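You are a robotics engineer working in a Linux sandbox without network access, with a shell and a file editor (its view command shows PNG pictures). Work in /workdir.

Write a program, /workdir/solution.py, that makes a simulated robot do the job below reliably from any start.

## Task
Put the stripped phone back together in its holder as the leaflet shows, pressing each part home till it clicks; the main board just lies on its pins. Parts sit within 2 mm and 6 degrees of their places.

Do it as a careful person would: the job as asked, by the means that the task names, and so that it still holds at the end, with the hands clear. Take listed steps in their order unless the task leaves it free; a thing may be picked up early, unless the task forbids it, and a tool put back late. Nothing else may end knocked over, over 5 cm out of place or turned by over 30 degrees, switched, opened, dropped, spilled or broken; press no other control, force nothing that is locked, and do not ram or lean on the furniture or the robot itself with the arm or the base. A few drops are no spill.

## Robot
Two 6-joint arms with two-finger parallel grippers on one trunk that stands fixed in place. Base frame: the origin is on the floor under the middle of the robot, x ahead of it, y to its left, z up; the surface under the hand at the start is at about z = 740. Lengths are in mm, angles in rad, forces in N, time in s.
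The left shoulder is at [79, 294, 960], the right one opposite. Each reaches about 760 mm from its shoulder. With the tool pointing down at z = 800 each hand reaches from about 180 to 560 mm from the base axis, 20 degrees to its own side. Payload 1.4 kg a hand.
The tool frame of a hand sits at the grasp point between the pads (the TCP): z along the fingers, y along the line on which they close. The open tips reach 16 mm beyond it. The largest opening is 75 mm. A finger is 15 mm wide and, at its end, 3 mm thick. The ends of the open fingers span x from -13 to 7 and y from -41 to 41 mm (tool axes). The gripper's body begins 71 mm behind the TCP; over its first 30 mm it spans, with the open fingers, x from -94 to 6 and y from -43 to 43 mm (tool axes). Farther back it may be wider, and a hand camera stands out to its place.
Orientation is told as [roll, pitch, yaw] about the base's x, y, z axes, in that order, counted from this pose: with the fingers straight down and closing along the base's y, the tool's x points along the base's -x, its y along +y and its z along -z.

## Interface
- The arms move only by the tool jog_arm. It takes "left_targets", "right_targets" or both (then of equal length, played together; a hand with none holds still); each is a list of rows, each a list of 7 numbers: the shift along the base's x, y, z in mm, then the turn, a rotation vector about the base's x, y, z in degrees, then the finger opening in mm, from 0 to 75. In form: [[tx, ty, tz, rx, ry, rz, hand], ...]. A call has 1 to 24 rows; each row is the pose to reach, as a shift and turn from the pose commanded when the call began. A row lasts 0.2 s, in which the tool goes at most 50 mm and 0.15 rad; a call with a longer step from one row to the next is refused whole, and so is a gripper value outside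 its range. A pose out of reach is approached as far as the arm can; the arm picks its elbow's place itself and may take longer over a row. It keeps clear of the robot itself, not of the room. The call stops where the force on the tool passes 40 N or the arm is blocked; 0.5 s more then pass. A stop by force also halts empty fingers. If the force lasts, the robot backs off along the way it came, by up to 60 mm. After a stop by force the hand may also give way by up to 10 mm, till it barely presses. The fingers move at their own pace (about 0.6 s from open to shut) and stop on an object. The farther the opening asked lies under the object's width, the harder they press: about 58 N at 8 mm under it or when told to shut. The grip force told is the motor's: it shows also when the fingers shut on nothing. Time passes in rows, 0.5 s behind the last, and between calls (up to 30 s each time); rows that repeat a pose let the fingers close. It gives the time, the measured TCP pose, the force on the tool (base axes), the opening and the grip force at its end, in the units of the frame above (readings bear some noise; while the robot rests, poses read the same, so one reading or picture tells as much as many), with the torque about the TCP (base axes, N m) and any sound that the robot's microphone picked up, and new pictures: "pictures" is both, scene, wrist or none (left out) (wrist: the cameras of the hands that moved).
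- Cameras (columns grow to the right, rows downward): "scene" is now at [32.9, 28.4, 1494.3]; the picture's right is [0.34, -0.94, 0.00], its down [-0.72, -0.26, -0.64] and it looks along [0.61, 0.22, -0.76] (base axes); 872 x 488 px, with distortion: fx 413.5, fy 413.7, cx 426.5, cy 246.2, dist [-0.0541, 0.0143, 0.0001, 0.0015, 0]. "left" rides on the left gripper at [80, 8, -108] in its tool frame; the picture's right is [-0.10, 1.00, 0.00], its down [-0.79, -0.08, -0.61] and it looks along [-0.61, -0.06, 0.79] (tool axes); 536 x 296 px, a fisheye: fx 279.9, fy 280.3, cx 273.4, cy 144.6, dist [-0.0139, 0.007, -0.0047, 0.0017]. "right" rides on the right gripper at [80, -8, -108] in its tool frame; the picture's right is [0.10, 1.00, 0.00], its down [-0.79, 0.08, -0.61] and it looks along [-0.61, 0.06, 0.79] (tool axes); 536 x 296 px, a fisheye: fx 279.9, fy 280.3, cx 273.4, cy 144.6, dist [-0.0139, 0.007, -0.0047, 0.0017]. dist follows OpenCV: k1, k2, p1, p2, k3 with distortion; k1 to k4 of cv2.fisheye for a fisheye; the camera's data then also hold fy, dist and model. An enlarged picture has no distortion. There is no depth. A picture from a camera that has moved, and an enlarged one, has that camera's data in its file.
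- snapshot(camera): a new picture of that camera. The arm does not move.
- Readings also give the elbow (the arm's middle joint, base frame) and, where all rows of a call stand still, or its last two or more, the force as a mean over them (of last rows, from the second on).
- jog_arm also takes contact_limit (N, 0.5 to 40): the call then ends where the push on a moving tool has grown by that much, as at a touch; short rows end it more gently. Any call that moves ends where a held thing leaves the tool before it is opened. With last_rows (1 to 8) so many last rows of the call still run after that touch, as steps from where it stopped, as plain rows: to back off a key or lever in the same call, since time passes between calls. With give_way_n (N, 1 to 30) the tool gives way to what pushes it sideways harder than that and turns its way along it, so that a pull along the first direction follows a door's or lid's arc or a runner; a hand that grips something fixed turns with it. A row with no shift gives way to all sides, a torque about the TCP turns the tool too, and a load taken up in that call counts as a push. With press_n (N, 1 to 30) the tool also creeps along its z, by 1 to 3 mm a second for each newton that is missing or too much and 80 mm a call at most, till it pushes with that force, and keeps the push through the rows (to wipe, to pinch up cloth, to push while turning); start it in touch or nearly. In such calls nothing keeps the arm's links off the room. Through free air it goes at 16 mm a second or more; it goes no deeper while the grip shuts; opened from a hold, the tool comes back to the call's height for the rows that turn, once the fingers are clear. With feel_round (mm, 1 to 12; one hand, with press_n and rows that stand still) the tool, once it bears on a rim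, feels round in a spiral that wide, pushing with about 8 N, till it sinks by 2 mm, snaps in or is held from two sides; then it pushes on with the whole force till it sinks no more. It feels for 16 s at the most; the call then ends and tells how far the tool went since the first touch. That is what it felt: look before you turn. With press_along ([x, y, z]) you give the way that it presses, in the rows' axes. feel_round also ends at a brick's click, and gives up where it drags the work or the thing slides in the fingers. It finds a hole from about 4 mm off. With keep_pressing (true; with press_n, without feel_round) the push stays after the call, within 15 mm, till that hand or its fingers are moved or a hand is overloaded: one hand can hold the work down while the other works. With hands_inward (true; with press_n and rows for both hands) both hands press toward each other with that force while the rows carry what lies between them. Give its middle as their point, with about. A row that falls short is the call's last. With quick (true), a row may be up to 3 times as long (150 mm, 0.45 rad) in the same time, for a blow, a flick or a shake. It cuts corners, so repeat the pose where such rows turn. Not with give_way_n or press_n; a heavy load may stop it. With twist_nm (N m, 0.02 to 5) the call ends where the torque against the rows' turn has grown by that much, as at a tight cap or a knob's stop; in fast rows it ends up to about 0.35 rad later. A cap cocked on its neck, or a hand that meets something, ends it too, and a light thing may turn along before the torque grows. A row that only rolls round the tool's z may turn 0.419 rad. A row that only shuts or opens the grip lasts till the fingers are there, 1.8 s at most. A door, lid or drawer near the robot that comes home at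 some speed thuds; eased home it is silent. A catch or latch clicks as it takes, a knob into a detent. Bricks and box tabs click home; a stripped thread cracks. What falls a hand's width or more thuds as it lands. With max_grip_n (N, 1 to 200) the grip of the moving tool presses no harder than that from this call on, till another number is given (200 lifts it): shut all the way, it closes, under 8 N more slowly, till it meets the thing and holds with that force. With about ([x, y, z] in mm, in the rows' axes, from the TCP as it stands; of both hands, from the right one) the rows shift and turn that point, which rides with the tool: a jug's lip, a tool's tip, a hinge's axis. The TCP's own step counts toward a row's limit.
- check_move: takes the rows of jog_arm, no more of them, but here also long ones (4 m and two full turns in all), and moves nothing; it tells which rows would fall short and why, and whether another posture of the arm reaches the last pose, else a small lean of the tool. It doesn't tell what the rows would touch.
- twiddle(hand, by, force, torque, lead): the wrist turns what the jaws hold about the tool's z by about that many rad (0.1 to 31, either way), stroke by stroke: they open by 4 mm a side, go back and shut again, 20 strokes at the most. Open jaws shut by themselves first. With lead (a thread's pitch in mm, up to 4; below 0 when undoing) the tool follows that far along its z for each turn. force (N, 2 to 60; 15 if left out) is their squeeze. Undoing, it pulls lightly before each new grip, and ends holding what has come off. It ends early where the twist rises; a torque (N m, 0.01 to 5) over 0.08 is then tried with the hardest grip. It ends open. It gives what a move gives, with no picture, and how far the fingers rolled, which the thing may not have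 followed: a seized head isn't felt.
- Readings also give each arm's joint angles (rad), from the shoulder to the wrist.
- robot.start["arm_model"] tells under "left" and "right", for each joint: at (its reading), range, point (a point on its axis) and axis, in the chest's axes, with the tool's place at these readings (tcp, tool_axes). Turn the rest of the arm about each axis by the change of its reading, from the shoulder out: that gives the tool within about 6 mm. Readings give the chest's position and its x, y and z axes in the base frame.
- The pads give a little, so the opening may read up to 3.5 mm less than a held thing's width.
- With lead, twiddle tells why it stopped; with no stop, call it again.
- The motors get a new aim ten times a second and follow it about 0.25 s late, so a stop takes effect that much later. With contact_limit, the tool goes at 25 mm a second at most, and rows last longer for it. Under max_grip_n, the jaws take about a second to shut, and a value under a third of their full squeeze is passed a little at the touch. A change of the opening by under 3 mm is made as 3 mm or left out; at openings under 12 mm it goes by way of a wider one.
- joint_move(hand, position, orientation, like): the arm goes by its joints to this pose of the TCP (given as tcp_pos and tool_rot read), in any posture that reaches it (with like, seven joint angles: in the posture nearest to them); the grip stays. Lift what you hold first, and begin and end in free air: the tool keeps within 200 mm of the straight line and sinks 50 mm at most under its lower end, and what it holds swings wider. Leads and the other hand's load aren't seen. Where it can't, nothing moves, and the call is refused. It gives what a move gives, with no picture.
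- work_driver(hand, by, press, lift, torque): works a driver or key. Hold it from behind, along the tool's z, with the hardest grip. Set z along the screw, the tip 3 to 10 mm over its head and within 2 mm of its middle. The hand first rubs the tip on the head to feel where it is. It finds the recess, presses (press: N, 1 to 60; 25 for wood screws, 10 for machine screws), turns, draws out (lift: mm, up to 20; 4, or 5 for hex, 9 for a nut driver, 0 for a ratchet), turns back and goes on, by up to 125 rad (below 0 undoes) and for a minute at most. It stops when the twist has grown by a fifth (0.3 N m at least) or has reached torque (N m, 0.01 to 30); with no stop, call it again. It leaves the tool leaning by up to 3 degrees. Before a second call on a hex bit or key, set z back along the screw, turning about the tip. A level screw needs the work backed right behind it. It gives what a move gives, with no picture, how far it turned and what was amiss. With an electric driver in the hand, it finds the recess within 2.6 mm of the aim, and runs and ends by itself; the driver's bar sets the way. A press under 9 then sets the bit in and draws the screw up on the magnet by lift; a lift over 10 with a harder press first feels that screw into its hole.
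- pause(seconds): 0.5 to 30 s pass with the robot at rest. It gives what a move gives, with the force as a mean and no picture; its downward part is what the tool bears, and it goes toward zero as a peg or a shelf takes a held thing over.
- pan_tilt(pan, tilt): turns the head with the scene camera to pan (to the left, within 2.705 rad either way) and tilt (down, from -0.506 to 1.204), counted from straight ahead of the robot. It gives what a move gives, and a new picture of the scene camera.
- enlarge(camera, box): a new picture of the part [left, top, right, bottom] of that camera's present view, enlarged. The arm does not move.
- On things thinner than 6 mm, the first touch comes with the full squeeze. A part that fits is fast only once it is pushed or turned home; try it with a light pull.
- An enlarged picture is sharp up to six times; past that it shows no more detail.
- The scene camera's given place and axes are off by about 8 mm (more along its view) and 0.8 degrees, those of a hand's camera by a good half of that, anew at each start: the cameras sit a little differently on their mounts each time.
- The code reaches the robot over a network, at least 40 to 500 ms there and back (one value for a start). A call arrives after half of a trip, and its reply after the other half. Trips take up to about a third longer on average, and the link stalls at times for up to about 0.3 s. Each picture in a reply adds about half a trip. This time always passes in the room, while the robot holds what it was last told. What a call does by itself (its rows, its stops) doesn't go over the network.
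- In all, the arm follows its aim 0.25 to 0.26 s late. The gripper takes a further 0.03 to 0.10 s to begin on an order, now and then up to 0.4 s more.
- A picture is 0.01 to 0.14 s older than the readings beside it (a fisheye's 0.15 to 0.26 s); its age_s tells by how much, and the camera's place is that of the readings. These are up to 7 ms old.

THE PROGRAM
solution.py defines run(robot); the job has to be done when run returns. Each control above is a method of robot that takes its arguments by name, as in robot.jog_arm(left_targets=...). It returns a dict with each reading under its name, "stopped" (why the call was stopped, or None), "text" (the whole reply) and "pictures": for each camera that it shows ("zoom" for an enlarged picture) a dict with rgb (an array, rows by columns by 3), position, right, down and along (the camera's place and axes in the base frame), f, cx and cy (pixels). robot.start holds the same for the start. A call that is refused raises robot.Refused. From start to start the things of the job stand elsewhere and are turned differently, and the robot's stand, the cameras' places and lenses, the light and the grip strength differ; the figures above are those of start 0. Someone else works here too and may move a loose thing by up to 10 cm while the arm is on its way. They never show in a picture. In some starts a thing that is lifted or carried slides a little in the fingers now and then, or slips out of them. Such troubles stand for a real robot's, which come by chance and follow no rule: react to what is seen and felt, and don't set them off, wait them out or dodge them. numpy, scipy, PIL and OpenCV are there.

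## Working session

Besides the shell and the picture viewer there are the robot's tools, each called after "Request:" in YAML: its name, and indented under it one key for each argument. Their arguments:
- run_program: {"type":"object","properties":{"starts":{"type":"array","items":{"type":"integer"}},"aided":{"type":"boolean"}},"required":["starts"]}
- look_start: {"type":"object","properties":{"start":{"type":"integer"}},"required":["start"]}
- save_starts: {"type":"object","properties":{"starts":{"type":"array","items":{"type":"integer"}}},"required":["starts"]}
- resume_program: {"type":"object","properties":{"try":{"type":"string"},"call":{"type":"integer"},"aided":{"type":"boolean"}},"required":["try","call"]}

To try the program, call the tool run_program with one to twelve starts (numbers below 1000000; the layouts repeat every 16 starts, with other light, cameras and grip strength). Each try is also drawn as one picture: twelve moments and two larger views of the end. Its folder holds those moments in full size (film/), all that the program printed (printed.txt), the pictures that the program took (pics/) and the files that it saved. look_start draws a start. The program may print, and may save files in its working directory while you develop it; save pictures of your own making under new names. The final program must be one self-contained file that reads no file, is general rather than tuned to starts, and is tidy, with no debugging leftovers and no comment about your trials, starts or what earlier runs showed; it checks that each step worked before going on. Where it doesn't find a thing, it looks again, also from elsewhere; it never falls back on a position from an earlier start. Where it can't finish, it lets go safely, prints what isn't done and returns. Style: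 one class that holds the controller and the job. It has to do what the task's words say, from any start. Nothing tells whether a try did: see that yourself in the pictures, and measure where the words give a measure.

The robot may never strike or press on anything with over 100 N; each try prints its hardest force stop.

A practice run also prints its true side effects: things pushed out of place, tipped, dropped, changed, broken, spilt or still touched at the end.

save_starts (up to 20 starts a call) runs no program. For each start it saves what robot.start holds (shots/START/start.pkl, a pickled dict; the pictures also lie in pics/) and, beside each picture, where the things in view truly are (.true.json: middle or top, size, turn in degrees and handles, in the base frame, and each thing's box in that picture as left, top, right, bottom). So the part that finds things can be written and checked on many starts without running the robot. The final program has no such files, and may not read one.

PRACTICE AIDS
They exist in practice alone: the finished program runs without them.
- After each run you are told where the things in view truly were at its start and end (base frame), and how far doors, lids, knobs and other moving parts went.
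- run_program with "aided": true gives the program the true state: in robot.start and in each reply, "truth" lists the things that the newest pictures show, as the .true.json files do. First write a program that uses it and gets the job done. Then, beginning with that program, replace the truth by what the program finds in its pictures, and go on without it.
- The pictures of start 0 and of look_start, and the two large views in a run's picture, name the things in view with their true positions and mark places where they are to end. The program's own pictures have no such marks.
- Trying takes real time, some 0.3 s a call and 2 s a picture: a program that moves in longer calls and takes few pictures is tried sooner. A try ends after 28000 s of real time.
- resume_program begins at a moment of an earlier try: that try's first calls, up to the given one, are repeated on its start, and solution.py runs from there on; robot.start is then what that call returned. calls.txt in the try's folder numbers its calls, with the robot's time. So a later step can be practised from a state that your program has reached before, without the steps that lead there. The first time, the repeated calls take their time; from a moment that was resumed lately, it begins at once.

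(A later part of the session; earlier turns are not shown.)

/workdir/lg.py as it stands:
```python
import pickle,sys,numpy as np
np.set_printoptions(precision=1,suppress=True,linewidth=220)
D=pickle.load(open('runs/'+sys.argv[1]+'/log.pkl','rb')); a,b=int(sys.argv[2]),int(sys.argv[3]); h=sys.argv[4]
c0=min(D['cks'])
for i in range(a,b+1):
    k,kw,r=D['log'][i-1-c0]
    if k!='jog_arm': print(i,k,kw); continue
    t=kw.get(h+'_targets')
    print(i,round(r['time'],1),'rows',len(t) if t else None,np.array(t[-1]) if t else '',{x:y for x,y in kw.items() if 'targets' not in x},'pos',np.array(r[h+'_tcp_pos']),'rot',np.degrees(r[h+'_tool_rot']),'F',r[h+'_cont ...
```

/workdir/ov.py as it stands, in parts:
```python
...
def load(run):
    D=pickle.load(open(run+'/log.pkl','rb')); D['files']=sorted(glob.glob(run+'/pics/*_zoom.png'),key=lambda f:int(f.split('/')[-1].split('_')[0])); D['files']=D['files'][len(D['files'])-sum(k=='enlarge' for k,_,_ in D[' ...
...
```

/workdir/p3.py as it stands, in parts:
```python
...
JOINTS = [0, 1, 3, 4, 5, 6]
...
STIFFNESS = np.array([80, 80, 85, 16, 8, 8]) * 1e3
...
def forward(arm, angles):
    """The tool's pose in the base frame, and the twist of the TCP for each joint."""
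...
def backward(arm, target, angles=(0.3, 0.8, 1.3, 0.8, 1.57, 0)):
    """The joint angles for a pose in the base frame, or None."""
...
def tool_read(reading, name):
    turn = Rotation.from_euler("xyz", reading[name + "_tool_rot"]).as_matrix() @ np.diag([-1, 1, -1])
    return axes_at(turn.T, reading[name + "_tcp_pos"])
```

View /workdir/pics/v.png

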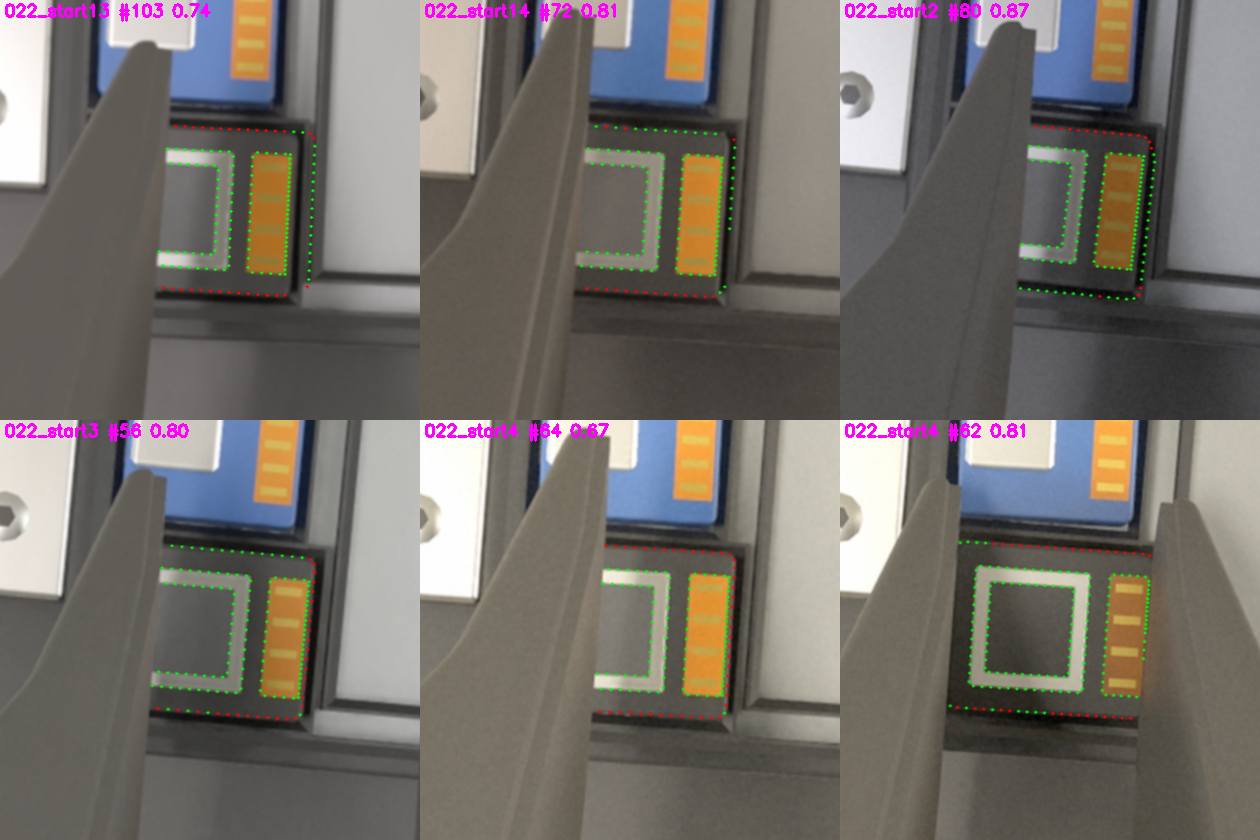

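```bash
cd /workdir && grep -n "lined \(1[0-9]\|2[0-9]\)" runs/022_start{0,2,3,4,8,14}/printed.txt | sed 's/runs.022_//; s/.printed.txt:[0-9]*//' | cut -c1-100; cat > pu.py <<'E'
import pickle,sys,numpy as np
np.set_printoptions(precision=3,suppress=True,linewidth=220)
D=pickle.load(open('runs/'+sys.argv[1]+'/log.pkl','rb')); c0=min(D['cks'])
for m in D['moves']:
    if int(sys.argv[2])<=m[4]<=int(sys.argv[3]):
        r=D['log'][m[4]-1-c0][2]; w=(m[1]>0).astype(int)
        print(m[4],m[0][0],(m[1]*1e3).round().astype(int),(m[2]*1e3).round().astype(int),'fr',(m[3][w,np.arange(6)]*1e3*(m[1]!=0)).round().astype(int), np.array(r[m[0]+'_joint angles'])[[0,1,3,4,5,6]], r[m[0]+'_contact_force'])
E
python3 pu.py 022_start3 309 345
```

```text
start0:[121 181s]   lined 10 [1.0 1.1 5.0 -1.0 -0.9 -0.8]
start0:[162 245s]   lined 18 [3.4 -0.5 -0.7 0.5 -0.5 -0.1]
start0:[191 283s]   lined 13 [-1.0 1.2 5.3 0.3 3.5 -0.3]
start0:[349 562s]   lined 11 [0.8 -0.2 -1.0 0.8 -1.4 0.0]
start2:[247 482s]   lined 17 [0.2 0.7 1.1 -3.8 -2.6 -0.6]
start2:[492 926s]   lined 23 [-0.4 1.1 5.6 1.8 1.2 0.3]
start3:[65 101s]   lined 12 [-1.1 1.8 5.5 0.0 -2.5 -1.8]
start3:[343 502s]   lined 26 [0.9 0.8 3.9 6.0 -1.5 -0.5]
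start3:[373 534s]   lined 24 [1.0 1.8 5.6 4.6 -1.3 -0.5]
start3:[395 557s]   lined 16 [0.6 0.9 4.2 4.4 -1.2 -0.3]
start3:[530 758s]   lined 18 [0.8 1.9 6.5 0.2 0.8 0.2]
start4:[139 241s]   lined 11 [0.1 0.7 3.6 0.1 0.0 0.0]
start4:[344 566s]   lined 11 [0.8 2.1 5.8 -0.0 -0.0 -0.1]
start4:[431 707s]   lined 19 [-0.5 0.2 0.0 -0.0 1.0 0.2]
start4:[476 772s]   lined 28 [0.8 1.3 3.6 5.4 -1.8 0.3]
start4:[545 868s]   lined 28 [0.3 1.2 4.1 -5.6 0.9 -0.6]
start8:[210 346s]   lined 11 [1.1 1.3 4.5 5.5 -3.0 -5.3]
start8:[276 446s]   lined 16 [-0.4 1.0 0.2 -5.9 -4.7 -0.9]
start14:[148 281s]   lined 16 [-0.5 -0.5 3.5 2.4 1.7 -2.5]
start14:[195 361s]   lined 16 [-0.7 1.8 4.7 5.8 3.8 -0.4]
start14:[554 1034s]   lined 26 [0.4 0.5 1.9 6.8 2.7 0.2]
310 l [ 0  9  0 -6  9 -4] [ -1   7  23 -12   8   0] fr [ 0 51  0 13 18 13] [0.66  1.176 0.747 0.733 1.951 0.538] [8.6, -6.6, -0.7]
311 l [  0  -5   0 -12  -3  -6] [  0  -7  16 -19 -10  -6] fr [ 0 59  0 10 33 17] [0.66  1.169 0.763 0.714 1.941 0.532] [5.5, -4.6, 1.4]
312 l [ 0 -6  0 -7  9 -2] [ 0 -3  3 -2  7  0] fr [ 0 57  0 10 18 18] [0.66  1.166 0.766 0.712 1.948 0.532] [2.6, -1.5, 0.5]
313 l [ 0  0  0 -6  0  0] [ 0  0  0 -7  2  0] fr [ 0  0  0 15  0  0] [0.66  1.166 0.766 0.705 1.95  0.532] [6.0, -5.0, 0.6]
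314 l [ 8  0  0  0 22  0] [ 7  0  0  0 13  0] fr [18  0  0  0 20  0] [0.667 1.166 0.766 0.705 1.963 0.532] [5.2, -6.6, 0.1]
315 l [0 0 0 0 7 3] [ 0  0  9 -3  7  6] fr [ 0  0  0  0 25 30] [0.667 1.166 0.775 0.702 1.97  0.538] [3.7, -5.1, 0.1]
318 l [ 0 -5  0 -6  8 -6] [ 0 -2  1 -2 13 -6] fr [ 0 60  0 14 26 20] [0.667 1.164 0.778 0.7   1.983 0.532] [-2.9, 3.0, -1.5]
319 l [ 0 -4  0 -5 -5  0] [ -2   0   0  -5 -11   0] fr [ 0 62  0 17 28  0] [0.665 1.164 0.778 0.695 1.972 0.532] [-1.9, 3.2, 0.7]
320 l [ 0 -4  0  0  4 -5] [  0   0 -12   1   0  -7] fr [ 0 66  0  0 22 20] [0.665 1.164 0.766 0.696 1.972 0.525] [-4.7, 4.8, -0.5]
321 l [0 0 0 8 2 5] [ 0  0 -7 23  4  9] fr [ 0  0  0 16 26 28] [0.665 1.164 0.759 0.719 1.976 0.534] [-2.5, 2.9, -0.3]
322 l [ 0  5  0 -6  0  2] [ 3 12 -2 -9  0  4] fr [ 0 53  0 17  0 25] [0.668 1.176 0.757 0.71  1.976 0.538] [0.6, -0.3, -0.5]
323 l [ 0 -6  0  0  7 -8] [  0 -31  32  -7   7  -7] fr [ 0 70  0  0 24 19] [0.668 1.145 0.789 0.703 1.983 0.531] [-0.3, 0.7, 0.1]
324 l [  0   8   0 -18   0  -2] [  0   2  12 -19   0  -2] fr [ 0 47  0 15  0 19] [0.668 1.147 0.801 0.684 1.983 0.529] [3.3, -2.8, -0.8]
325 l [ 0  4  0 -8  2  0] [  0   0  16 -16   1   2] fr [ 0 52  0 14 24  0] [0.668 1.147 0.817 0.668 1.984 0.531] [3.9, -2.9, -0.2]
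326 l [ 0  0  0 -7  0  5] [0 0 0 0 0 5] fr [ 0  0  0 10  0 23] [0.668 1.147 0.817 0.668 1.984 0.536] [2.4, -2.1, 0.1]
327 l [ 0 -3  0 -7  0 -4] [ 0 -4 12 -8  0 -4] fr [ 0 64  0 16  0 19] [0.668 1.143 0.829 0.66  1.984 0.532] [3.6, -3.2, 1.4]
328 l [ 0 -6  0 -9 -4 -4] [ -1 -19  31 -16  -7   0] fr [ 0 63  0 15 23 19] [0.667 1.124 0.86  0.644 1.977 0.532] [4.4, -4.5, 0.4]
329 l [  0   0   0 -18   0   0] [  0   0   7 -23   0   0] fr [ 0  0  0 10  0  0] [0.667 1.124 0.867 0.621 1.977 0.532] [2.6, -2.2, 0.5]
330 l [ 0 -3  0  0  0 -3] [ 0 -5  7  0  0  0] fr [ 0 58  0  0  0 23] [0.667 1.119 0.874 0.621 1.977 0.532] [3.2, -2.9, 0.6]
331 l [ 0  0  0 -9  0 -8] [  1   0   0  -8   0 -10] fr [ 0  0  0 10  0 26] [0.668 1.119 0.874 0.613 1.977 0.522] [-0.9, 0.4, 0.4]
332 l [0 0 0 0 0 7] [ 0  0  2  0  2 10] fr [ 0  0  0  0  0 22] [0.668 1.119 0.876 0.613 1.979 0.532] [3.3, -2.5, 0.6]
333 l [0 0 0 0 2 3] [0 0 0 0 4 2] fr [ 0  0  0  0 27 20] [0.668 1.119 0.876 0.613 1.983 0.534] [3.3, -2.2, -0.5]
334 l [0 0 0 0 0 5] [0 0 0 0 0 5] fr [ 0  0  0  0  0 21] [0.668 1.119 0.876 0.613 1.983 0.539] [-0.1, 0.3, 0.1]
335 l [  0   0   0  -3  -4 -12] [  0   0   0  -2  -6 -14] fr [ 0  0  0 11 21 24] [0.668 1.119 0.876 0.611 1.977 0.525] [-1.1, 0.1, 0.0]
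336 l [0 0 0 0 0 1] [0 0 0 0 0 4] fr [ 0  0  0  0  0 21] [0.668 1.119 0.876 0.611 1.977 0.529] [-0.3, 1.1, 0.3]
337 l [0 0 0 0 0 0] [-1  0  0  0  0 -2] fr [ 0  0  0  0  0 22] [0.667 1.119 0.876 0.611 1.977 0.527] [2.7, -1.7, 0.7]
338 l [ 0  0  0  0 -2  0] [ 0  0  2  0 -1  0] fr [ 0  0  0  0 19  0] [0.667 1.119 0.878 0.611 1.976 0.527] [3.0, -2.2, 0.4]
339 l [ 0  0  0  0  0 -2] [ 0  0  0  0  0 -2] fr [ 0  0  0  0  0 21] [0.667 1.119 0.878 0.611 1.976 0.525] [0.2, 0.2, 0.0]
340 l [ 0  0  0  0  0 -3] [ 0  0  0  0  0 -1] fr [ 0  0  0  0  0 21] [0.667 1.119 0.878 0.611 1.976 0.524] [1.8, -1.8, 0.5]
341 l [0 0 0 0 0 3] [0 0 0 0 0 1] fr [ 0  0  0  0  0 18] [0.667 1.119 0.878 0.611 1.976 0.525] [-0.4, -0.5, -0.4]
342 l [ 0  0  0  0  0 -1] [ 1  0  0  0  0 -3] fr [ 0  0  0  0  0 24] [0.668 1.119 0.878 0.611 1.976 0.522] [-1.8, 2.6, -0.4]
343 l [0 0 0 0 4 5] [ 0  0 -2  0  1  3] fr [ 0  0  0  0 26 21] [0.668 1.119 0.876 0.611 1.977 0.525] [3.2, -2.5, 0.4]
```

```bash
cd /workdir && cat > pa.py <<'E'
import pickle,sys,glob,numpy as np
np.set_printoptions(precision=2,suppress=True,linewidth=220)
S=[];G=[];Q=[];H=[];F=[];PREV=[]
for f in sorted(glob.glob('runs/'+sys.argv[1]+'*/log.pkl')):
    D=pickle.load(open(f,'rb')); c0=min(D['cks']); last=None
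    for m in D['moves']:
        r=D['log'][m[4]-1-c0][2]; q=np.array(r[m[0]+'_joint angles'])[[0,1,3,4,5,6]]
        if abs(q[5])<1.95 and q[2]>0.45 and abs(q[3])<1.45 and not('start15' in f and m[4]>290) and not ('start13' in f and 130<m[4]<660):
            S.append(m[1]*1e3);G.append(m[2]*1e3);Q.append(q);H.append(f[-18:]+m[0]); PREV.append(last is not None and last==m[4]-1)
        last=m[4]
S,G,Q,H,PREV=map(np.array,(S,G,Q,H,PREV)); print(len(S))
for j in range(6):
    on=S[:,j]!=0
    for lab,k in(('+',S[:,j]>0),('-',S[:,j]<0),('0',~on),('0 first',~on&~PREV)):
        e=(G-S)[k,j]; print(j,lab,k.sum(),'mean %.1f sd %.1f med %.1f mad %.1f'%(e.mean(),e.std(),np.median(e),np.median(abs(e-np.median(e)))*1.48),end=' | ')
    print()
X=np.c_[np.ones(len(S)),np.maximum(np.sign(S),0),np.minimum(np.sign(S),0)*-1]
for j in range(6):
    k=S[:,j]==0; b=np.linalg.lstsq(X[k],G[k,j],rcond=None)[0]; print(j,'const %.1f'%b[0],'+',b[1:7],'-',b[7:],'res %.1f'%(G[k,j]-X[k]@b).std())
k=S[:,2]==0
print([ (h[:-0 or None][-16:],round(G[k&(H==h),2].mean(),1),round(G[k&(H==h),2].std(),1)) for h in sorted(set(H))])
E
python3 pa.py 022
```

```text
1081
0 + 89 mean -0.6 sd 4.4 med -0.2 mad 3.2 | 0 - 67 mean 0.4 sd 3.1 med -0.1 mad 3.4 | 0 0 925 mean -0.0 sd 1.3 med 0.0 mad 0.0 | 0 0 first 257 mean 0.0 sd 1.3 med 0.0 mad 0.0 | 
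1 + 367 mean 0.4 sd 6.3 med -0.6 mad 4.8 | 1 - 194 mean -0.9 sd 7.9 med 0.7 mad 4.8 | 1 0 520 mean -0.3 sd 1.8 med 0.0 mad 0.0 | 1 0 first 102 mean -0.4 sd 1.9 med 0.0 mad 0.0 | 
2 + 34 mean -0.6 sd 14.6 med 0.8 mad 13.7 | 2 - 16 mean 6.8 sd 7.9 med 7.2 mad 9.8 | 2 0 1031 mean 1.4 sd 9.0 med 0.0 mad 1.5 | 2 0 first 312 mean 1.0 sd 6.7 med 0.0 mad 1.5 | 
3 + 157 mean 0.5 sd 8.0 med -1.0 mad 5.4 | 3 - 397 mean 0.3 sd 7.1 med 0.3 mad 5.1 | 3 0 527 mean -0.1 sd 3.6 med 0.0 mad 0.0 | 3 0 first 139 mean 0.2 sd 3.9 med 0.0 mad 0.0 | 
4 + 358 mean -0.3 sd 3.5 med -0.1 mad 2.6 | 4 - 384 mean 1.0 sd 4.1 med 0.4 mad 3.3 | 4 0 339 mean 0.0 sd 1.0 med 0.0 mad 0.0 | 4 0 first 72 mean 0.1 sd 0.7 med 0.0 mad 0.0 | 
5 + 443 mean 0.1 sd 3.7 med 0.3 mad 2.8 | 5 - 442 mean 0.1 sd 3.7 med -0.0 mad 2.6 | 5 0 196 mean 0.0 sd 1.1 med 0.0 mad 0.0 | 5 0 first 45 mean -0.1 sd 0.7 med 0.0 mad 0.0 | 
0 const -0.0 + [ 0.    0.07 -0.65  0.28  0.18  0.05] - [-0.    0.07 -0.18  0.05 -0.34 -0.03] res 1.3
1 const 0.2 + [-0.37  0.   -3.34 -0.18 -0.04  0.13] - [ 0.13  0.   -0.23 -0.06 -0.42  0.03] res 1.6
2 const -0.8 + [-0.48  0.04  0.   -2.04  1.95  0.38] - [0.58 4.18 0.   1.48 0.73 0.23] res 8.7
3 const 0.9 + [-1.09  0.41  1.67  0.    0.12 -0.83] - [ 0.2  -2.26 -1.38  0.   -0.07 -0.75] res 3.4
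4 const 0.4 + [-0.2  -0.    0.26  0.15 -0.   -0.12] - [-0.61 -0.4  -0.18 -0.15  0.   -0.46] res 1.0
5 const 0.2 + [-0.3   0.3   0.02  0.63 -0.25  0.  ] - [-0.61  0.16 -0.39 -0.12 -0.49  0.  ] res 1.1
[('art0/log.pklleft', np.float64(1.3), np.float64(3.9)), ('rt0/log.pklright', np.float64(0.2), np.float64(6.9)), ('art2/log.pklleft', np.float64(0.1), np.float64(5.1)), ('rt2/log.pklright', np.float64(1.2), np.float64(4.5)), ('art3/log.pklleft', np.float64(1.5), np.float64(7.1)), ('rt3/log.pklright', np.float64(1.0), np.float64(3.9)), ('art4/log.pklleft', np.float64(2.9), np.float64(12.7)), ('rt4/log.pklright', np.float64(-1.0), np.float64(23.1)), ('art8/log.pklleft', np.float64(0.9), np.float64(7.9)), ('rt8/log.pklright', np.float64(0.4), np.float64(3.0)), ('rt13/log.pklleft', np.float64(2.0), np.float64(3.5)), ('t13/log.pklright', np.float64(-0.1), np.float64(4.7)), ('rt14/log.pklleft', np.float64(5.7), np.float64(11.3)), ('t14/log.pklright', np.float64(2.6), np.float64(7.4)), ('rt15/log.pklleft', np.float64(-0.1), np.float64(8.9)), ('t15/log.pklright', np.float64(-0.1), np.float64(12.3))]
```

```bash
cd /workdir && cat > cs.py <<'E'
import pickle,sys,glob,collections,numpy as np
exec(open('p1.py').read()+open('p2.py').read()+open('p3.py').read()+open('p4.py').read())
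np.set_printoptions(precision=0,suppress=True,linewidth=220)
keys=collections.Counter()
for f in sorted(glob.glob('runs/'+sys.argv[1]+'*/log.pkl')):
    D=pickle.load(open(f,'rb')); ck=pickle.loads(D['cks'][0]); print(f)
    for arm in ck['arms']:
        cmd=forward(arm,arm.command)[0]; E=[]; qc=arm.command
        for i,(k,kw,r) in enumerate(D['log']):
            keys.update(x for x in r if x not in keys or 1)
            t=kw.get(arm.name+'_targets')
            if not t: continue
            row=np.array(t[-1]); c=cmd.copy(); c[:3,:3]=Rotation.from_rotvec(np.radians(row[3:6])).as_matrix()@cmd[:3,:3]; c[:3,3]+=row[:3]; cmd=c
            T=tool_read(r,arm.name); q0=np.array(r[arm.name+'_joint angles'])[JOINTS]; q=backward(arm,T,q0)
            if r['stopped']: cmd=T
            if q is None: continue
            qc=backward(arm,cmd,q)
            if qc is None: continue
            J=forward(arm,q)[1]; tau=J.T@np.r_[r[arm.name+'_contact_force'],np.array(r[arm.name+'_torque'])*1e3]
            E.append(np.r_[i+1,(-tau/STIFFNESS-(qc-q))*1e3,bool(r['stopped'])])
        E=np.array(E)
        for a in range(0,len(E),40): print('  ',arm.name,int(E[a,0]),'med',np.median(E[a:a+40,1:7],0),'mad',1.48*np.median(abs(E[a:a+40,1:7]-np.median(E[a:a+40,1:7],0)),0),'stops',E[a:a+40,7].sum())
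print(keys)
E
python3 cs.py 022_start[34]; python3 cs.py 022_start13 | head -30
```

```text
runs/022_start3/log.pkl
   left 1 med [  1.  -5.  -3. -19.  -5.   6.] mad [ 6. 10. 11. 49. 16. 13.] stops 0.0
   left 120 med [ -0.  -3.   0. -12.  -2.  -0.] mad [ 4. 12. 18. 45. 11. 23.] stops 0.0
   left 205 med [-0.  3.  4. 10.  7. -0.] mad [ 3. 16. 17. 64. 14. 20.] stops 0.0
   left 311 med [ -2.   6.  15.  40.  10. -10.] mad [ 5.  9. 17. 57. 13. 12.] stops 0.0
   left 354 med [ 0.  0.  1.  1.  2. -3.] mad [ 5.  8. 14. 60. 17. 16.] stops 0.0
   left 396 med [ 1. -3. -1. -1. -1.  1.] mad [ 4. 10. 13. 49. 13. 11.] stops 0.0
   left 534 med [ 1. -2. -6. -9.  5.  7.] mad [ 3.  9.  7. 37. 20. 12.] stops 0.0
   right 2 med [-1.  1. -1.  2.  5. -0.] mad [ 4. 13. 13. 39.  7.  8.] stops 0.0
   right 66 med [-0.  2.  7. 18. -1.  2.] mad [ 6. 17. 16. 74. 14. 15.] stops 0.0
   right 159 med [  1.   1.  -2. -12.  -1.   0.] mad [ 4. 11. 10. 43. 16. 18.] stops 0.0
   right 264 med [-0.  0. -0. -4.  0.  1.] mad [ 5.  8.  8. 35. 17.  8.] stops 0.0
   right 417 med [ 1.  2.  5.  5. -4.  0.] mad [ 5. 12. 13. 47. 19. 13.] stops 0.0
   right 463 med [-1. -4. -1. -4. -1.  5.] mad [ 4.  8.  6. 21. 14. 14.] stops 0.0
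runs/022_start4/log.pkl
   left 1 med [ 0.  1. -2. -1. -2.  0.] mad [ 5. 12. 15. 67. 16. 11.] stops 0.0
   left 112 med [ -2.  -2.  -2. -15.   6.   2.] mad [ 6.  6.  7. 28. 20. 10.] stops 0.0
   left 226 med [-0. -1.  1. -8. 10.  3.] mad [ 6. 10.  8. 34. 28. 17.] stops 0.0
   left 308 med [-0.  0.  2. -4.  4.  0.] mad [ 7.  9.  9. 27. 30. 11.] stops 0.0
   left 357 med [-0. -2. -0. -3. 11.  2.] mad [ 4.  6.  3. 10. 19.  7.] stops 0.0
   left 400 med [ 2. -1.  6. 14. -1. -7.] mad [10. 12. 26. 54. 35. 34.] stops 0.0
   left 446 med [  5.   2.  13.  26. -11. -12.] mad [ 7.  9. 14. 53. 29. 26.] stops 0.0
   left 491 med [-1.  1.  2.  8.  2. -3.] mad [ 6. 10. 10. 24. 21. 14.] stops 0.0
   left 535 med [  3.   4.   6.  31.  -2. -15.] mad [11. 10. 14. 50. 32. 23.] stops 0.0
   right 2 med [-0. -1. -3. -1.  3.  2.] mad [ 4.  9. 17. 60. 12. 11.] stops 0.0
   right 66 med [ -2.  -3.  -9. -37.  -0.   7.] mad [ 6. 20. 23. 84. 13. 22.] stops 0.0
   right 149 med [ 1. -1. -1. -2. -0.  0.] mad [ 4. 11. 13. 43. 13. 14.] stops 0.0
   right 262 med [ -2.  -1.  -2. -11.   9.   3.] mad [ 5.  7.  7. 22. 31. 18.] stops 0.0
Counter({'stopped': 2190, 'text': 2190, 'truth': 2190, 'time': 1926, 'left_tcp_pos': 1926, 'left_tool_rot': 1926, 'left_contact_force': 1926, 'left_torque': 1926, 'left_opening': 1926, 'left_gripper_force': 1926, 'left_joint angles': 1926, 'left_elbow': 1926, 'right_tcp_pos': 1926, 'right_tool_rot': 1926, 'right_contact_force': 1926, 'right_torque': 1926, 'right_opening': 1926, 'right_gripper_force': 1926, 'right_joint angles': 1926, 'right_elbow': 1926, 'chest position': 1926, 'chest axes': 1926, 'head pan, tilt': 1926, "left joints allow a turn about the tool's z of": 1172, "right joints allow a turn about the tool's z of": 742, 'left_mean force': 280, 'right_mean force':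 280, 'heard': 28, '2.80 times; it has an f, cx and cy of its own': 10, '2.70 times; it has an f, cx and cy of its own': 10, '5.79 times; it has an f, cx and cy of its own': 8, '5.80 times; it has an f, cx and cy of its own': 8, '2.73 times; it has an f, cx and cy of its own': 6, '5.67 times; it has an f, cx and cy of its own': 6, '5.61 times; it has an f, cx and cy of its own': 6, '5.78 times; it has an f, cx and cy of its own': 6, '5.83 times; it has an f, cx and cy of its own': 6, '5.23 times; it has an f, cx and cy of its own': 4, '4.77 times; it has an f, cx and cy of its own': 4, '5.70 times; it has an f, cx and cy of its own': 4, '5.75 times; it has an f, cx and cy of its own': 4, '5.65 times; it has an f, cx and cy of its own': 4, '2.78 times; it has an f, cx and cy of its own': 4, '3.48 times; it has an f, cx and cy of its own': 4, '3.44 times; it has an f, cx and cy of its own': 4, '3.66 times; it has an f, cx and cy of its own': 4, '4.66 times; it has an f, cx and cy of its own': 4, '5.82 times; it has an f, cx and cy of its own': 4, '5.81 times; it has an f, cx and cy of its own': 4, '4.69 times; it has an f, cx and cy of its own': 4, '3.93 times; it has an f, cx and cy of its own': 4, '4.76 times; it has an f, cx and cy of its own': 4, '3.55 times; it has an f, cx and cy of its own': 2, '2.34 times; it has an f, cx and cy of its own': 2, '2.26 times; it has an f, cx and cy of its own': 2, '2.42 times; it has an f, cx and cy of its own': 2, '2.51 times; it has an f, cx and cy of its own': 2, '5.57 times; it has an f, cx and cy of its own': 2, '5.73 times; it has an f, cx and cy of its own': 2, '5.25 times; it has an f, cx and cy of its own': 2, '5.09 times; it has an f, cx and cy of its own': 2, '5.18 times; it has an f, cx and cy of its own': 2, '5.51 times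; it has an f, cx and cy of its own': 2, '4.92 times; it has an f, cx and cy of its own': 2, '4.85 times; it has an f, cx and cy of its own': 2, '4.72 times; it has an f, cx and cy of its own': 2, '5.71 times; it has an f, cx and cy of its own': 2, '5.69 times; it has an f, cx and cy of its own': 2, '5.68 times; it has an f, cx and cy of its own': 2, '5.77 times; it has an f, cx and cy of its own': 2, '5.50 times; it has an f, cx and cy of its own': 2, '5.52 times; it has an f, cx and cy of its own': 2, '3.68 times; it has an f, cx and cy of its own': 2, '2.91 times; it has an f, cx and cy of its own': 2, '2.86 times; it has an f, cx and cy of its own': 2, '2.75 times; it has an f, cx and cy of its own': 2, '2.81 times; it has an f, cx and cy of its own': 2, '2.77 times; it has an f, cx and cy of its own': 2, '5.30 times; it has an f, cx and cy of its own': 2, '4.13 times; it has an f, cx and cy of its own': 2, '5.08 times; it has an f, cx and cy of its own': 2, '4.10 times; it has an f, cx and cy of its own': 2, '4.06 times; it has an f, cx and cy of its own': 2, '3.96 times; it has an f, cx and cy of its own': 2, '4.36 times; it has an f, cx and cy of its own': 2, '3.30 times; it has an f, cx and cy of its own': 2, '2.52 times; it has an f, cx and cy of its own': 2, '2.11 times; it has an f, cx and cy of its own': 2, '1.97 times; it has an f, cx and cy of its own': 2, '1.96 times; it has an f, cx and cy of its own': 2, '2.32 times; it has an f, cx and cy of its own': 2, '2.36 times; it has an f, cx and cy of its own': 2, '2.41 times; it has an f, cx and cy of its own': 2, '2.65 times; it has an f, cx and cy of its own': 2, '2.31 times; it has an f, cx and cy of its own': 2, '5.44 times; it has an f, cx and cy of its own': 2, '4.70 times; it has an f, cx and cy of its own':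 2, '4.43 times; it has an f, cx and cy of its own': 2, '5.53 times; it has an f, cx and cy of its own': 2, '4.86 times; it has an f, cx and cy of its own': 2, '4.90 times; it has an f, cx and cy of its own': 2, '4.82 times; it has an f, cx and cy of its own': 2, '5.59 times; it has an f, cx and cy of its own': 2, '5.62 times; it has an f, cx and cy of its own': 2, '5.48 times; it has an f, cx and cy of its own': 2, '5.64 times; it has an f, cx and cy of its own': 2, '5.74 times; it has an f, cx and cy of its own': 2, '4.62 times; it has an f, cx and cy of its own': 2, '4.75 times; it has an f, cx and cy of its own': 2, '3.59 times; it has an f, cx and cy of its own': 2, '3.51 times; it has an f, cx and cy of its own': 2, '3.76 times; it has an f, cx and cy of its own': 2, '4.12 times; it has an f, cx and cy of its own': 2, '3.69 times; it has an f, cx and cy of its own': 2, '3.52 times; it has an f, cx and cy of its own': 2, '3.94 times; it has an f, cx and cy of its own': 2, '3.74 times; it has an f, cx and cy of its own': 2, '3.67 times; it has an f, cx and cy of its own': 2, '3.83 times; it has an f, cx and cy of its own': 2, '4.68 times; it has an f, cx and cy of its own': 2, '4.03 times; it has an f, cx and cy of its own': 2})
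runs/022_start13/log.pkl
   left 1 med [ -0.  -2.  -4. -15.  -0.   1.] mad [ 4.  8.  8. 36. 19.  6.] stops 0.0
   left 102 med [-0. -1. -0. -2. -1.  2.] mad [ 4. 14. 16. 68. 14. 19.] stops 0.0
   left 720 med [-1.  1.  6. 10.  3.  2.] mad [ 3. 14. 18. 55. 11. 18.] stops 0.0
   left 859 med [-1.  4.  6. 19.  2. -4.] mad [ 4. 11.  8. 55. 15. 11.] stops 0.0
   left 1025 med [ 0.  2.  3. -7. -1.  4.] mad [ 3. 18. 10. 77.  7. 16.] stops 0.0
   right 2 med [-1. -2. -0. -2.  4.  1.] mad [ 4. 14. 12. 61. 13. 10.] stops 0.0
   right 68 med [  0.   0.  96.  16.  -4. -31.] mad [ 3.  7. 31. 21. 15. 24.] stops 0.0
   right 157 med [  1. -23.  88. -77.  -6.  -8.] mad [ 4. 10. 11. 38. 12. 14.] stops 0.0
   right 198 med [  1. -21.  89. -68. -12.  -8.] mad [ 5.  9. 10. 48. 12. 18.] stops 0.0
   right 239 med [  1. -18.  89. -71.  -9. -10.] mad [ 3. 15. 13. 60. 11. 27.] stops 0.0
   right 279 med [  2.  -9. 100.  -2. -12. -31.] mad [ 5. 15. 17. 49. 12. 19.] stops 0.0
   right 320 med [  1. -13.  95. -33.  -7. -22.] mad [ 5. 16. 13. 82. 13. 26.] stops 0.0
   right 361 med [ -3. -16.  87. -63. -17. -10.] mad [ 7.  8. 12. 45. 23.  8.] stops 0.0
   right 406 med [-13.  18.  18.  52. -43.  -9.] mad [11. 14. 19. 50. 32.  9.] stops 0.0
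   right 451 med [  4.   2. -14.  23.  11.   4.] mad [12. 14. 25. 52. 33. 12.] stops 0.0
   right 491 med [ -1.  -2. -29.  14.   4.   2.] mad [ 3. 16. 30. 56. 13.  5.] stops 1.0
   right 533 med [ -1. -11. -22. -90.  -0. -30.] mad [  4.  35.  48. 201.  12.  49.] stops 0.0
   right 576 med [  -0.  -27.  -19. -102.    6.  -34.] mad [  4.  28.  21. 103.  11.  33.] stops 0.0
   right 617 med [  4. -17. -39. -77.  12.  -4.] mad [  7.  29.  36. 158.  16.   8.] stops 1.0
   right 660 med [-0. -2.  2. 16. -2.  4.] mad [ 3. 14. 20. 87. 11. 22.] stops 0.0
   right 771 med [ 2. -2.  2.  7. -7.  1.] mad [ 4. 12. 11. 48. 14. 19.] stops 0.0
   right 820 med [-2. -4.  0.  5.  1. -1.] mad [ 4. 14.  5. 52. 14.  7.] stops 0.0
   right 901 med [ 1.  0.  1.  2. -5.  1.] mad [ 5. 12. 11. 46. 14.  9.] stops 0.0
   right 947 med [ -0.  -3.  -2. -11.  -0.   2.] mad [ 4. 13. 12. 50. 10. 14.] stops 0.0
   right 992 med [ -1.  10.  18.  56.  15. -11.] mad [ 5. 16.  9. 66. 22. 15.] stops 0.0
Counter({'stopped': 2090, 'text': 2090, 'truth': 2090, 'time': 1906, 'left_tcp_pos': 1906, 'left_tool_rot': 1906, 'left_contact_force': 1906, 'left_torque': 1906, 'left_opening': 1906, 'left_gripper_force': 1906, 'left_joint angles': 1906, 'left_elbow': 1906, 'right_tcp_pos': 1906, 'right_tool_rot': 1906, 'right_contact_force': 1906, 'right_torque': 1906, 'right_opening': 1906, 'right_gripper_force': 1906, 'right_joint angles': 1906, 'right_elbow': 1906, 'chest position': 1906, 'chest axes': 1906, 'head pan, tilt': 1906, "right joints allow a turn about the tool's z of": 1540, 'stops so far': 944, "left joints allow a turn about the tool's z of": 356, 'left_mean force': 176, 'right_mean force': 176, 'heard': 16, '3.08 times; it has an f, cx and cy of its own': 10, '5.73 times; it has an f, cx and cy of its own':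 8, 'right hand out of reach, approached as far as the arm can': 6, '5.62 times; it has an f, cx and cy of its own': 6, '5.78 times; it has an f, cx and cy of its own': 6, '2.79 times; it has an f, cx and cy of its own': 4, '2.75 times; it has an f, cx and cy of its own': 4, '4.93 times; it has an f, cx and cy of its own': 4, '5.76 times; it has an f, cx and cy of its own': 4, '5.40 times; it has an f, cx and cy of its own': 4, '5.05 times; it has an f, cx and cy of its own': 4, '5.39 times; it has an f, cx and cy of its own': 4, '5.66 times; it has an f, cx and cy of its own': 4, '1.95 times; it has an f, cx and cy of its own': 4, '2.33 times; it has an f, cx and cy of its own': 2, '2.22 times; it has an f, cx and cy of its own': 2, '2.77 times; it has an f, cx and cy of its own': 2, '2.36 times; it has an f, cx and cy of its own': 2, '2.48 times; it has an f, cx and cy of its own': 2, '2.24 times; it has an f, cx and cy of its own': 2, '5.49 times; it has an f, cx and cy of its own': 2, '4.50 times; it has an f, cx and cy of its own': 2, '4.39 times; it has an f, cx and cy of its own': 2, '4.35 times; it has an f, cx and cy of its own': 2, '4.36 times; it has an f, cx and cy of its own': 2, '5.45 times; it has an f, cx and cy of its own': 2, '4.91 times; it has an f, cx and cy of its own': 2, '4.77 times; it has an f, cx and cy of its own': 2, '5.64 times; it has an f, cx and cy of its own': 2, '4.88 times; it has an f, cx and cy of its own': 2, '5.75 times; it has an f, cx and cy of its own': 2, '2.50 times; it has an f, cx and cy of its own': 2, '2.94 times; it has an f, cx and cy of its own': 2, '4.76 times; it has an f, cx and cy of its own': 2, '5.71 times; it has an f, cx and cy of its own': 2, 'stopped in row 2 (right hand)': 2, '5.55 times; it has an f, cx and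 cy of its own': 2, '5.35 times; it has an f, cx and cy of its own': 2, '5.08 times; it has an f, cx and cy of its own': 2, 'stopped in row 4 (right hand)': 2, '5.30 times; it has an f, cx and cy of its own': 2, '5.47 times; it has an f, cx and cy of its own': 2, '5.11 times; it has an f, cx and cy of its own': 2, '5.09 times; it has an f, cx and cy of its own': 2, '5.72 times; it has an f, cx and cy of its own': 2, '5.60 times; it has an f, cx and cy of its own': 2, '5.24 times; it has an f, cx and cy of its own': 2, '5.43 times; it has an f, cx and cy of its own': 2, '5.37 times; it has an f, cx and cy of its own': 2, '5.53 times; it has an f, cx and cy of its own': 2, '5.63 times; it has an f, cx and cy of its own': 2, '5.56 times; it has an f, cx and cy of its own': 2, '5.54 times; it has an f, cx and cy of its own': 2, '5.70 times; it has an f, cx and cy of its own': 2, '5.59 times; it has an f, cx and cy of its own': 2, '5.77 times; it has an f, cx and cy of its own': 2, '3.69 times; it has an f, cx and cy of its own': 2, '2.95 times; it has an f, cx and cy of its own': 2, '2.83 times; it has an f, cx and cy of its own': 2, '2.86 times; it has an f, cx and cy of its own': 2, '4.84 times; it has an f, cx and cy of its own': 2, '3.59 times; it has an f, cx and cy of its own': 2, '3.58 times; it has an f, cx and cy of its own': 2, '3.53 times; it has an f, cx and cy of its own': 2, '3.57 times; it has an f, cx and cy of its own': 2, '4.82 times; it has an f, cx and cy of its own': 2, '3.50 times; it has an f, cx and cy of its own': 2, '3.49 times; it has an f, cx and cy of its own': 2, '3.47 times; it has an f, cx and cy of its own': 2, '2.69 times; it has an f, cx and cy of its own': 2, '2.58 times; it has an f, cx and cy of its own': 2, '2.84 times; it has an f, cx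 and cy of its own': 2, '2.29 times; it has an f, cx and cy of its own': 2, '2.61 times; it has an f, cx and cy of its own': 2, '1.96 times; it has an f, cx and cy of its own': 2})
```

```bash
cd /workdir && python3 - <<'E'
import pickle,glob,numpy as np,re
np.set_printoptions(precision=2,suppress=True,linewidth=220)
for f in sorted(glob.glob('runs/02[12]*/log.pkl')):
    D=pickle.load(open(f,'rb')); n=0
    for i,(k,kw,r) in enumerate(D['log']):
        for x in r:
            if 'reach' in x or 'stopped in' in x or 'short' in x:
                n+=1
                if n<5:
                    h='right' if 'right' in x else 'left'; print(f[5:-8],i+1,x,':',r[x],'|',r['stopped'],'|',r[h+'_joint angles'],len(kw.get(h+'_targets')),kw.get('quick'))
    print(f,n)
E
```

```text
021_start1 313 stopped in row 3 (left hand) : the held thing left the tool; the commanded pose is now the measured one | stopped in row 3 (left hand): the held thing left the tool; the commanded pose is now the measured one | [0.607, 1.182, 0.0, 0.67, 0.789, 1.799, 0.627] 4 None
runs/021_start1/log.pkl 1
022_start0 130 stopped in row 4 (left hand) : the held thing left the tool; the commanded pose is now the measured one | stopped in row 4 (left hand): the held thing left the tool; the commanded pose is now the measured one | [0.607, 1.119, 0.0, 0.85, 0.564, 1.951, 0.421] 4 None
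runs/022_start0/log.pkl 1
022_start13 131 right hand out of reach, approached as far as the arm can : row 1 (row 1: the arm can't take that pose from this posture; short by 0.0 mm and 0.052 rad) | None | [0.284, 1.096, 0.0, 0.962, 1.025, 1.641, 1.47] 3 None
022_start13 441 right hand out of reach, approached as far as the arm can : row 1 (row 1: the arm can't take that pose from this posture; short by 5.0 mm and 0.052 rad) | None | [0.604, 1.391, 0.0, 0.262, 1.395, 1.381, -0.944] 4 None
022_start13 517 stopped in row 2 (right hand) : the force on the tool passed its limit at 40 N (the readings are from after the stop); the commanded pose is now the measured one | stopped in row 2 (right hand): the force on the tool passed its limit at 40 N (the readings are from after the stop); the commanded pose is now the measured one | [0.337, 1.391, 0.0, 0.429, 1.307, 1.539, -0.002] 2 True
022_start13 551 right hand out of reach, approached as far as the arm can : row 1 (row 1: the arm can't take that pose from this posture; short by 8.0 mm and 0.035 rad) | None | [0.607, 1.335, 0.0, 0.326, 1.361, 1.412, -0.99] 4 None
runs/022_start13/log.pkl 5
022_start14 131 stopped in row 5 (left hand) : the arm was blocked (hand on something outside); the commanded pose is now the measured one | stopped in row 5 (left hand): the arm was blocked (hand on something outside); the commanded pose is now the measured one | [0.707, 1.353, 0.0, 0.524, 0.597, 2.094, 0.569] 5 None
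022_start14 150 stopped in row 5 (left hand) : the arm was blocked (hand on something outside); the commanded pose is now the measured one | stopped in row 5 (left hand): the arm was blocked (hand on something outside); the commanded pose is now the measured one | [0.709, 1.25, 0.0, 0.707, 0.501, 2.059, 0.513] 5 None
022_start14 204 stopped in row 3 (right hand) : the held thing left the tool; the commanded pose is now the measured one | stopped in row 3 (right hand): the held thing left the tool; the commanded pose is now the measured one | [0.44, 0.984, 0.0, 0.991, 1.018, 1.51, 0.469] 4 None
022_start14 558 stopped in row 4 (right hand) : the held thing left the tool; the commanded pose is now the measured one | stopped in row 4 (right hand): the held thing left the tool; the commanded pose is now the measured one | [0.482, 0.796, 0.0, 1.447, 0.248, 1.829, 0.424] 7 None
runs/022_start14/log.pkl 4
022_start15 191 left hand out of reach, approached as far as the arm can : row 1 (row 1: joint 6 at its end (1 is at the shoulder); short by 5.0 mm and 0.017 rad) | None | [0.417, 0.887, 0.0, 1.501, 0.494, 1.04, 2.023] 2 True
022_start15 192 left hand out of reach, approached as far as the arm can : row 1 (row 1: joint 6 at its end (1 is at the shoulder); short by 26.0 mm and 0.07 rad) | None | [0.415, 0.888, 0.0, 1.494, 0.503, 1.038, 2.023] 2 True
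022_start15 233 left hand out of reach, approached as far as the arm can : row 3 (row 3: joint 4 at its end (1 is at the shoulder); short by 4.0 mm and 0.017 rad) | None | [0.386, 1.464, 0.0, 0.342, 1.429, 0.962, 1.553] 5 None
022_start15 239 left hand out of reach, approached as far as the arm can : row 2 (row 2: joint 4 at its end (1 is at the shoulder); short by 12.0 mm and 0.017 rad) | None | [0.38, 1.503, 0.0, 0.298, 1.454, 0.946, 1.337] 2 True
runs/022_start15/log.pkl 10
runs/022_start2/log.pkl 0
runs/022_start3/log.pkl 0
runs/022_start4/log.pkl 0
runs/022_start8/log.pkl 0
```

```bash
cd /workdir && sed -i 's/^print(keys)//; s/^        for a in range(0,len(E),40)/        if len(sys.argv)>2: print(E[(E[:,0]>=int(sys.argv[2]))\&(E[:,0]<=int(sys.argv[3]))]); continue\n        for a in range(0,len(E),40)/' cs.py && python3 cs.py 022_start13 114 140; python3 lg.py 022_start13 124 134 right | cut -c1-220; python3 - <<'E'
import pickle,numpy as np
np.set_printoptions(precision=1,suppress=True,linewidth=220)
D=pickle.load(open('/workdir/runs/022_start13/log.pkl','rb'))
for i in (125,128,129,130): print(i,np.array(D['log'][i-1][1]['right_targets'])[:,:6].round(1).tolist(),D['log'][i-1][2]['right_joint angles'])
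E
```

```text
runs/022_start13/log.pkl
[[114.   6.  23.  10.  48.  21.  21.   0.]
 [115.   1. -11.   2.  -7.   8.  -6.   0.]]
[[ 116.    3.    6.    9.   22.  -11.   -9.    0.]
 [ 117.   -2.    2.   -5.    2.   -5.    2.    0.]
 [ 119.    0.    3.    9.   19.   -9.   -6.    0.]
 [ 120.   -4.    6.    8.   54.   21.  -20.    0.]
 [ 121.   -4.    5.   13.   20.   -4.  -14.    0.]
 [ 122.   -2.    2.    2.    4.    7.   -1.    0.]
 [ 123.   -1.    8.    7.   22.   10.   -8.    0.]
 [ 124.   -6.    2.    2.    8.   22.   -3.    0.]
 [ 125.   -0.  -41.  -21. -173.  -12.   33.    0.]
 [ 126.    2.   26.   25.  102.   -2.  -17.    0.]
 [ 128.   -1.   20.   12.   88.   13.  -35.    0.]
 [ 129.   -4.   -5.  -14.  -84.    9.   23.    0.]
 [ 130.   -0.  -34.   -9.  -98.    2.   41.    0.]
 [ 131.    0.  -48.   -0.    9.    6.   -6.    0.]
 [ 132.    5.  -57.  136.  -50.   -8.  -23.    0.]
 [ 133.   -3.  -63.  116. -105.   19.   -0.    0.]
 [ 134.    6.    1.  118.   86.  -15.  -51.    0.]
 [ 136.    0.   -7.  125.   48.   -0.  -55.    0.]
 [ 137.    0.    1.  108.   43.    0.  -47.    0.]
 [ 138.   10.   -2.  122.   29.  -21.  -49.    0.]
 [ 139.    5.  -11.   96.  -11.  -17.  -27.    0.]
 [ 140.    4.   -4.  111.   24.   -9.  -41.    0.]]
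124 201.5 rows 3 [0. 0. 0. 0. 0. 0. 0.] {'max_grip_n': 22} pos [ 541.9 -130.1  777. ] rot [  4.7   0.2 -69.2] F [0.3, 1.0, 0.1] open 15.1 20.7   real 2.0
125 205.3 rows 16 [-57.9 115.3  36.9  -3.3  -4.1  69.9   0. ] {} pos [486.5 -15.1 821.1] rot [ 4.6 -5.5  0.2] F [-9.3, -6.5, -0.4] open 15.1 20.5   real 5.6
126 206.0 rows 1 [ 2.6 -0.5  7.2  0.3 -0.8 -0.5  0. ] {} pos [483.  -17.9 814.4] rot [ 3.9 -4.4  0.1] F [5.7, 3.1, 0.6] open 15.1 20.9   real 1.7
127 enlarge {'camera': 'right', 'box': [224, 49, 328, 153]}
128 210.6 rows 16 [  61.4 -110.3  -27.     1.4    0.6  -69.2    0. ] {} pos [ 546.4 -124.2  792.8] rot [  5.   -4.  -68.6] F [5.2, 2.2, 0.4] open 15.1 21.0   real 6.4
129 211.5 rows 2 [-1.5  1.2 -1.3  0.1  0.5  0.5  0. ] {'quick': True} pos [ 542.1 -126.3  782.3] rot [  3.7  -4.4 -68.2] F [-5.2, -1.0, -1.6] open 15.1 20.3   real 2.7
130 213.7 rows 8 [-16.3  -5.6 -41.8  -1.9   4.6   0.3   0. ] {} pos [ 539.2 -126.8  774.1] rot [  2.8  -4.3 -68.1] F [-6.2, -2.2, 4.8] open 15.1 20.4   real 4.1
131 215.8 rows 3 [ 0.   0.   0.  -0.  -0.  -0.  20.1] {} pos [ 539.7 -125.9  775.9] rot [  3.   -4.3 -68.1] F [0.3, 0.4, 0.1] open 20.2 0.1   real 3.2
132 217.4 rows 5 [16.   5.8 43.7  1.5 -4.9  0.1 20.1] {} pos [ 547.1 -123.2  796.4] rot [  8.3  -4.8 -68.5] F [4.4, 1.0, -0.2] open 20.2 0.0   real 1.9
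133 220.1 rows 8 [-0.9 -1.1  0.9  0.4 -0.2  0.4 30. ] {} pos [ 545.6 -125.4  795.9] rot [  8.3  -4.8 -68.6] F [0.0, 0.8, -0.6] open 30.1 0.1   real 2.2
134 220.9 rows 1 [ 0.4 -0.3  0.3  0.5 -2.8 -0.5 30. ] {} pos [ 533.8 -128.4  775.6] rot [  7.1  -4.8 -68.5] F [10.1, 2.8, -3.3] open 30.1 0.0   real 0.8
125 [[10.3, 2.6, 31.3, 0.9, -3.5, -0.0], [18.6, 4.7, 63.2, 1.8, -7.0, -0.0], [13.0, 18.7, 63.0, 1.2, -7.0, 7.0], [6.8, 32.0, 62.8, 0.6, -6.9, 13.9], [0.3, 44.8, 62.5, -0.0, -6.9, 20.9], [-6.6, 56.9, 62.2, -0.6, -6.9, 27.9], [-13.8, 68.5, 61.9, -1.1, -6.8, 34.9], [-21.3, 79.5, 61.6, -1.6, -6.8, 41.8], [-28.9, 90.0, 61.2, -2.1, -6.8, 48.8], [-36.7, 100.0, 60.8, -2.6, -6.9, 55.8], [-44.5, 109.5, 60.4, -3.1, -6.9, 62.8], [-52.5, 118.6, 60.1, -3.5, -7.0, 69.8], [-57.9, 115.3, 36.9, -3.3, -4.1, 69.9], [-61.8, 115.7, 27.9, -3.3, -2.9, 70.7], [-61.8, 115.7, 27.9, -3.3, -2.9, 70.7], [-57.9, 115.3, 36.9, -3.3, -4.1, 69.9]] [0.539, 1.223, 0.0, 0.532, 1.262, 1.55, 0.532]
128 [[3.7, 2.2, 16.2, 1.0, -1.6, -0.0], [11.1, -6.6, 16.5, 1.2, -1.6, -6.9], [18.5, -15.7, 16.8, 1.6, -1.6, -13.8], [25.9, -25.3, 17.2, 1.9, -1.6, -20.8], [33.3, -35.3, 17.5, 2.3, -1.7, -27.7], [40.6, -45.8, 17.9, 2.8, -1.8, -34.6], [47.8, -56.8, 18.2, 3.3, -2.0, -41.5], [54.8, -68.4, 18.6, 3.8, -2.2, -48.4], [61.6, -80.5, 18.9, 4.4, -2.4, -55.3], [68.0, -93.3, 19.2, 5.1, -2.7, -62.2], [74.1, -106.7, 19.5, 5.8, -3.0, -69.1], [68.3, -108.4, -3.9, 3.6, -1.2, -69.2], [61.4, -110.3, -27.0, 1.4, 0.6, -69.2], [57.4, -116.2, -42.6, -0.3, 1.2, -70.1], [57.4, -116.2, -42.6, -0.3, 1.2, -70.1], [61.4, -110.3, -27.0, 1.4, 0.6, -69.2]] [0.283, 1.065, 0.0, 0.958, 1.025, 1.634, 1.475]
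129 [[-13.7, -9.8, -38.6, -3.5, 4.0, 1.8], [-1.5, 1.2, -1.3, 0.1, 0.5, 0.5]] [0.283, 1.082, 0.0, 0.963, 1.025, 1.641, 1.47]
130 [[-6.5, -2.8, -16.8, -1.0, 1.7, 0.3], [-8.9, -3.4, -23.1, -1.2, 2.4, 0.3], [-11.3, -4.1, -29.4, -1.5, 3.2, 0.3], [-13.7, -4.8, -35.6, -1.7, 3.9, 0.3], [-16.3, -5.6, -41.8, -1.9, 4.6, 0.3], [-16.3, -5.6, -41.8, -1.9, 4.6, 0.3], [-16.3, -5.6, -41.8, -1.9, 4.6, 0.3], [-16.3, -5.6, -41.8, -1.9, 4.6, 0.3]] [0.284, 1.1, 0.0, 0.963, 1.023, 1.641, 1.47]
```

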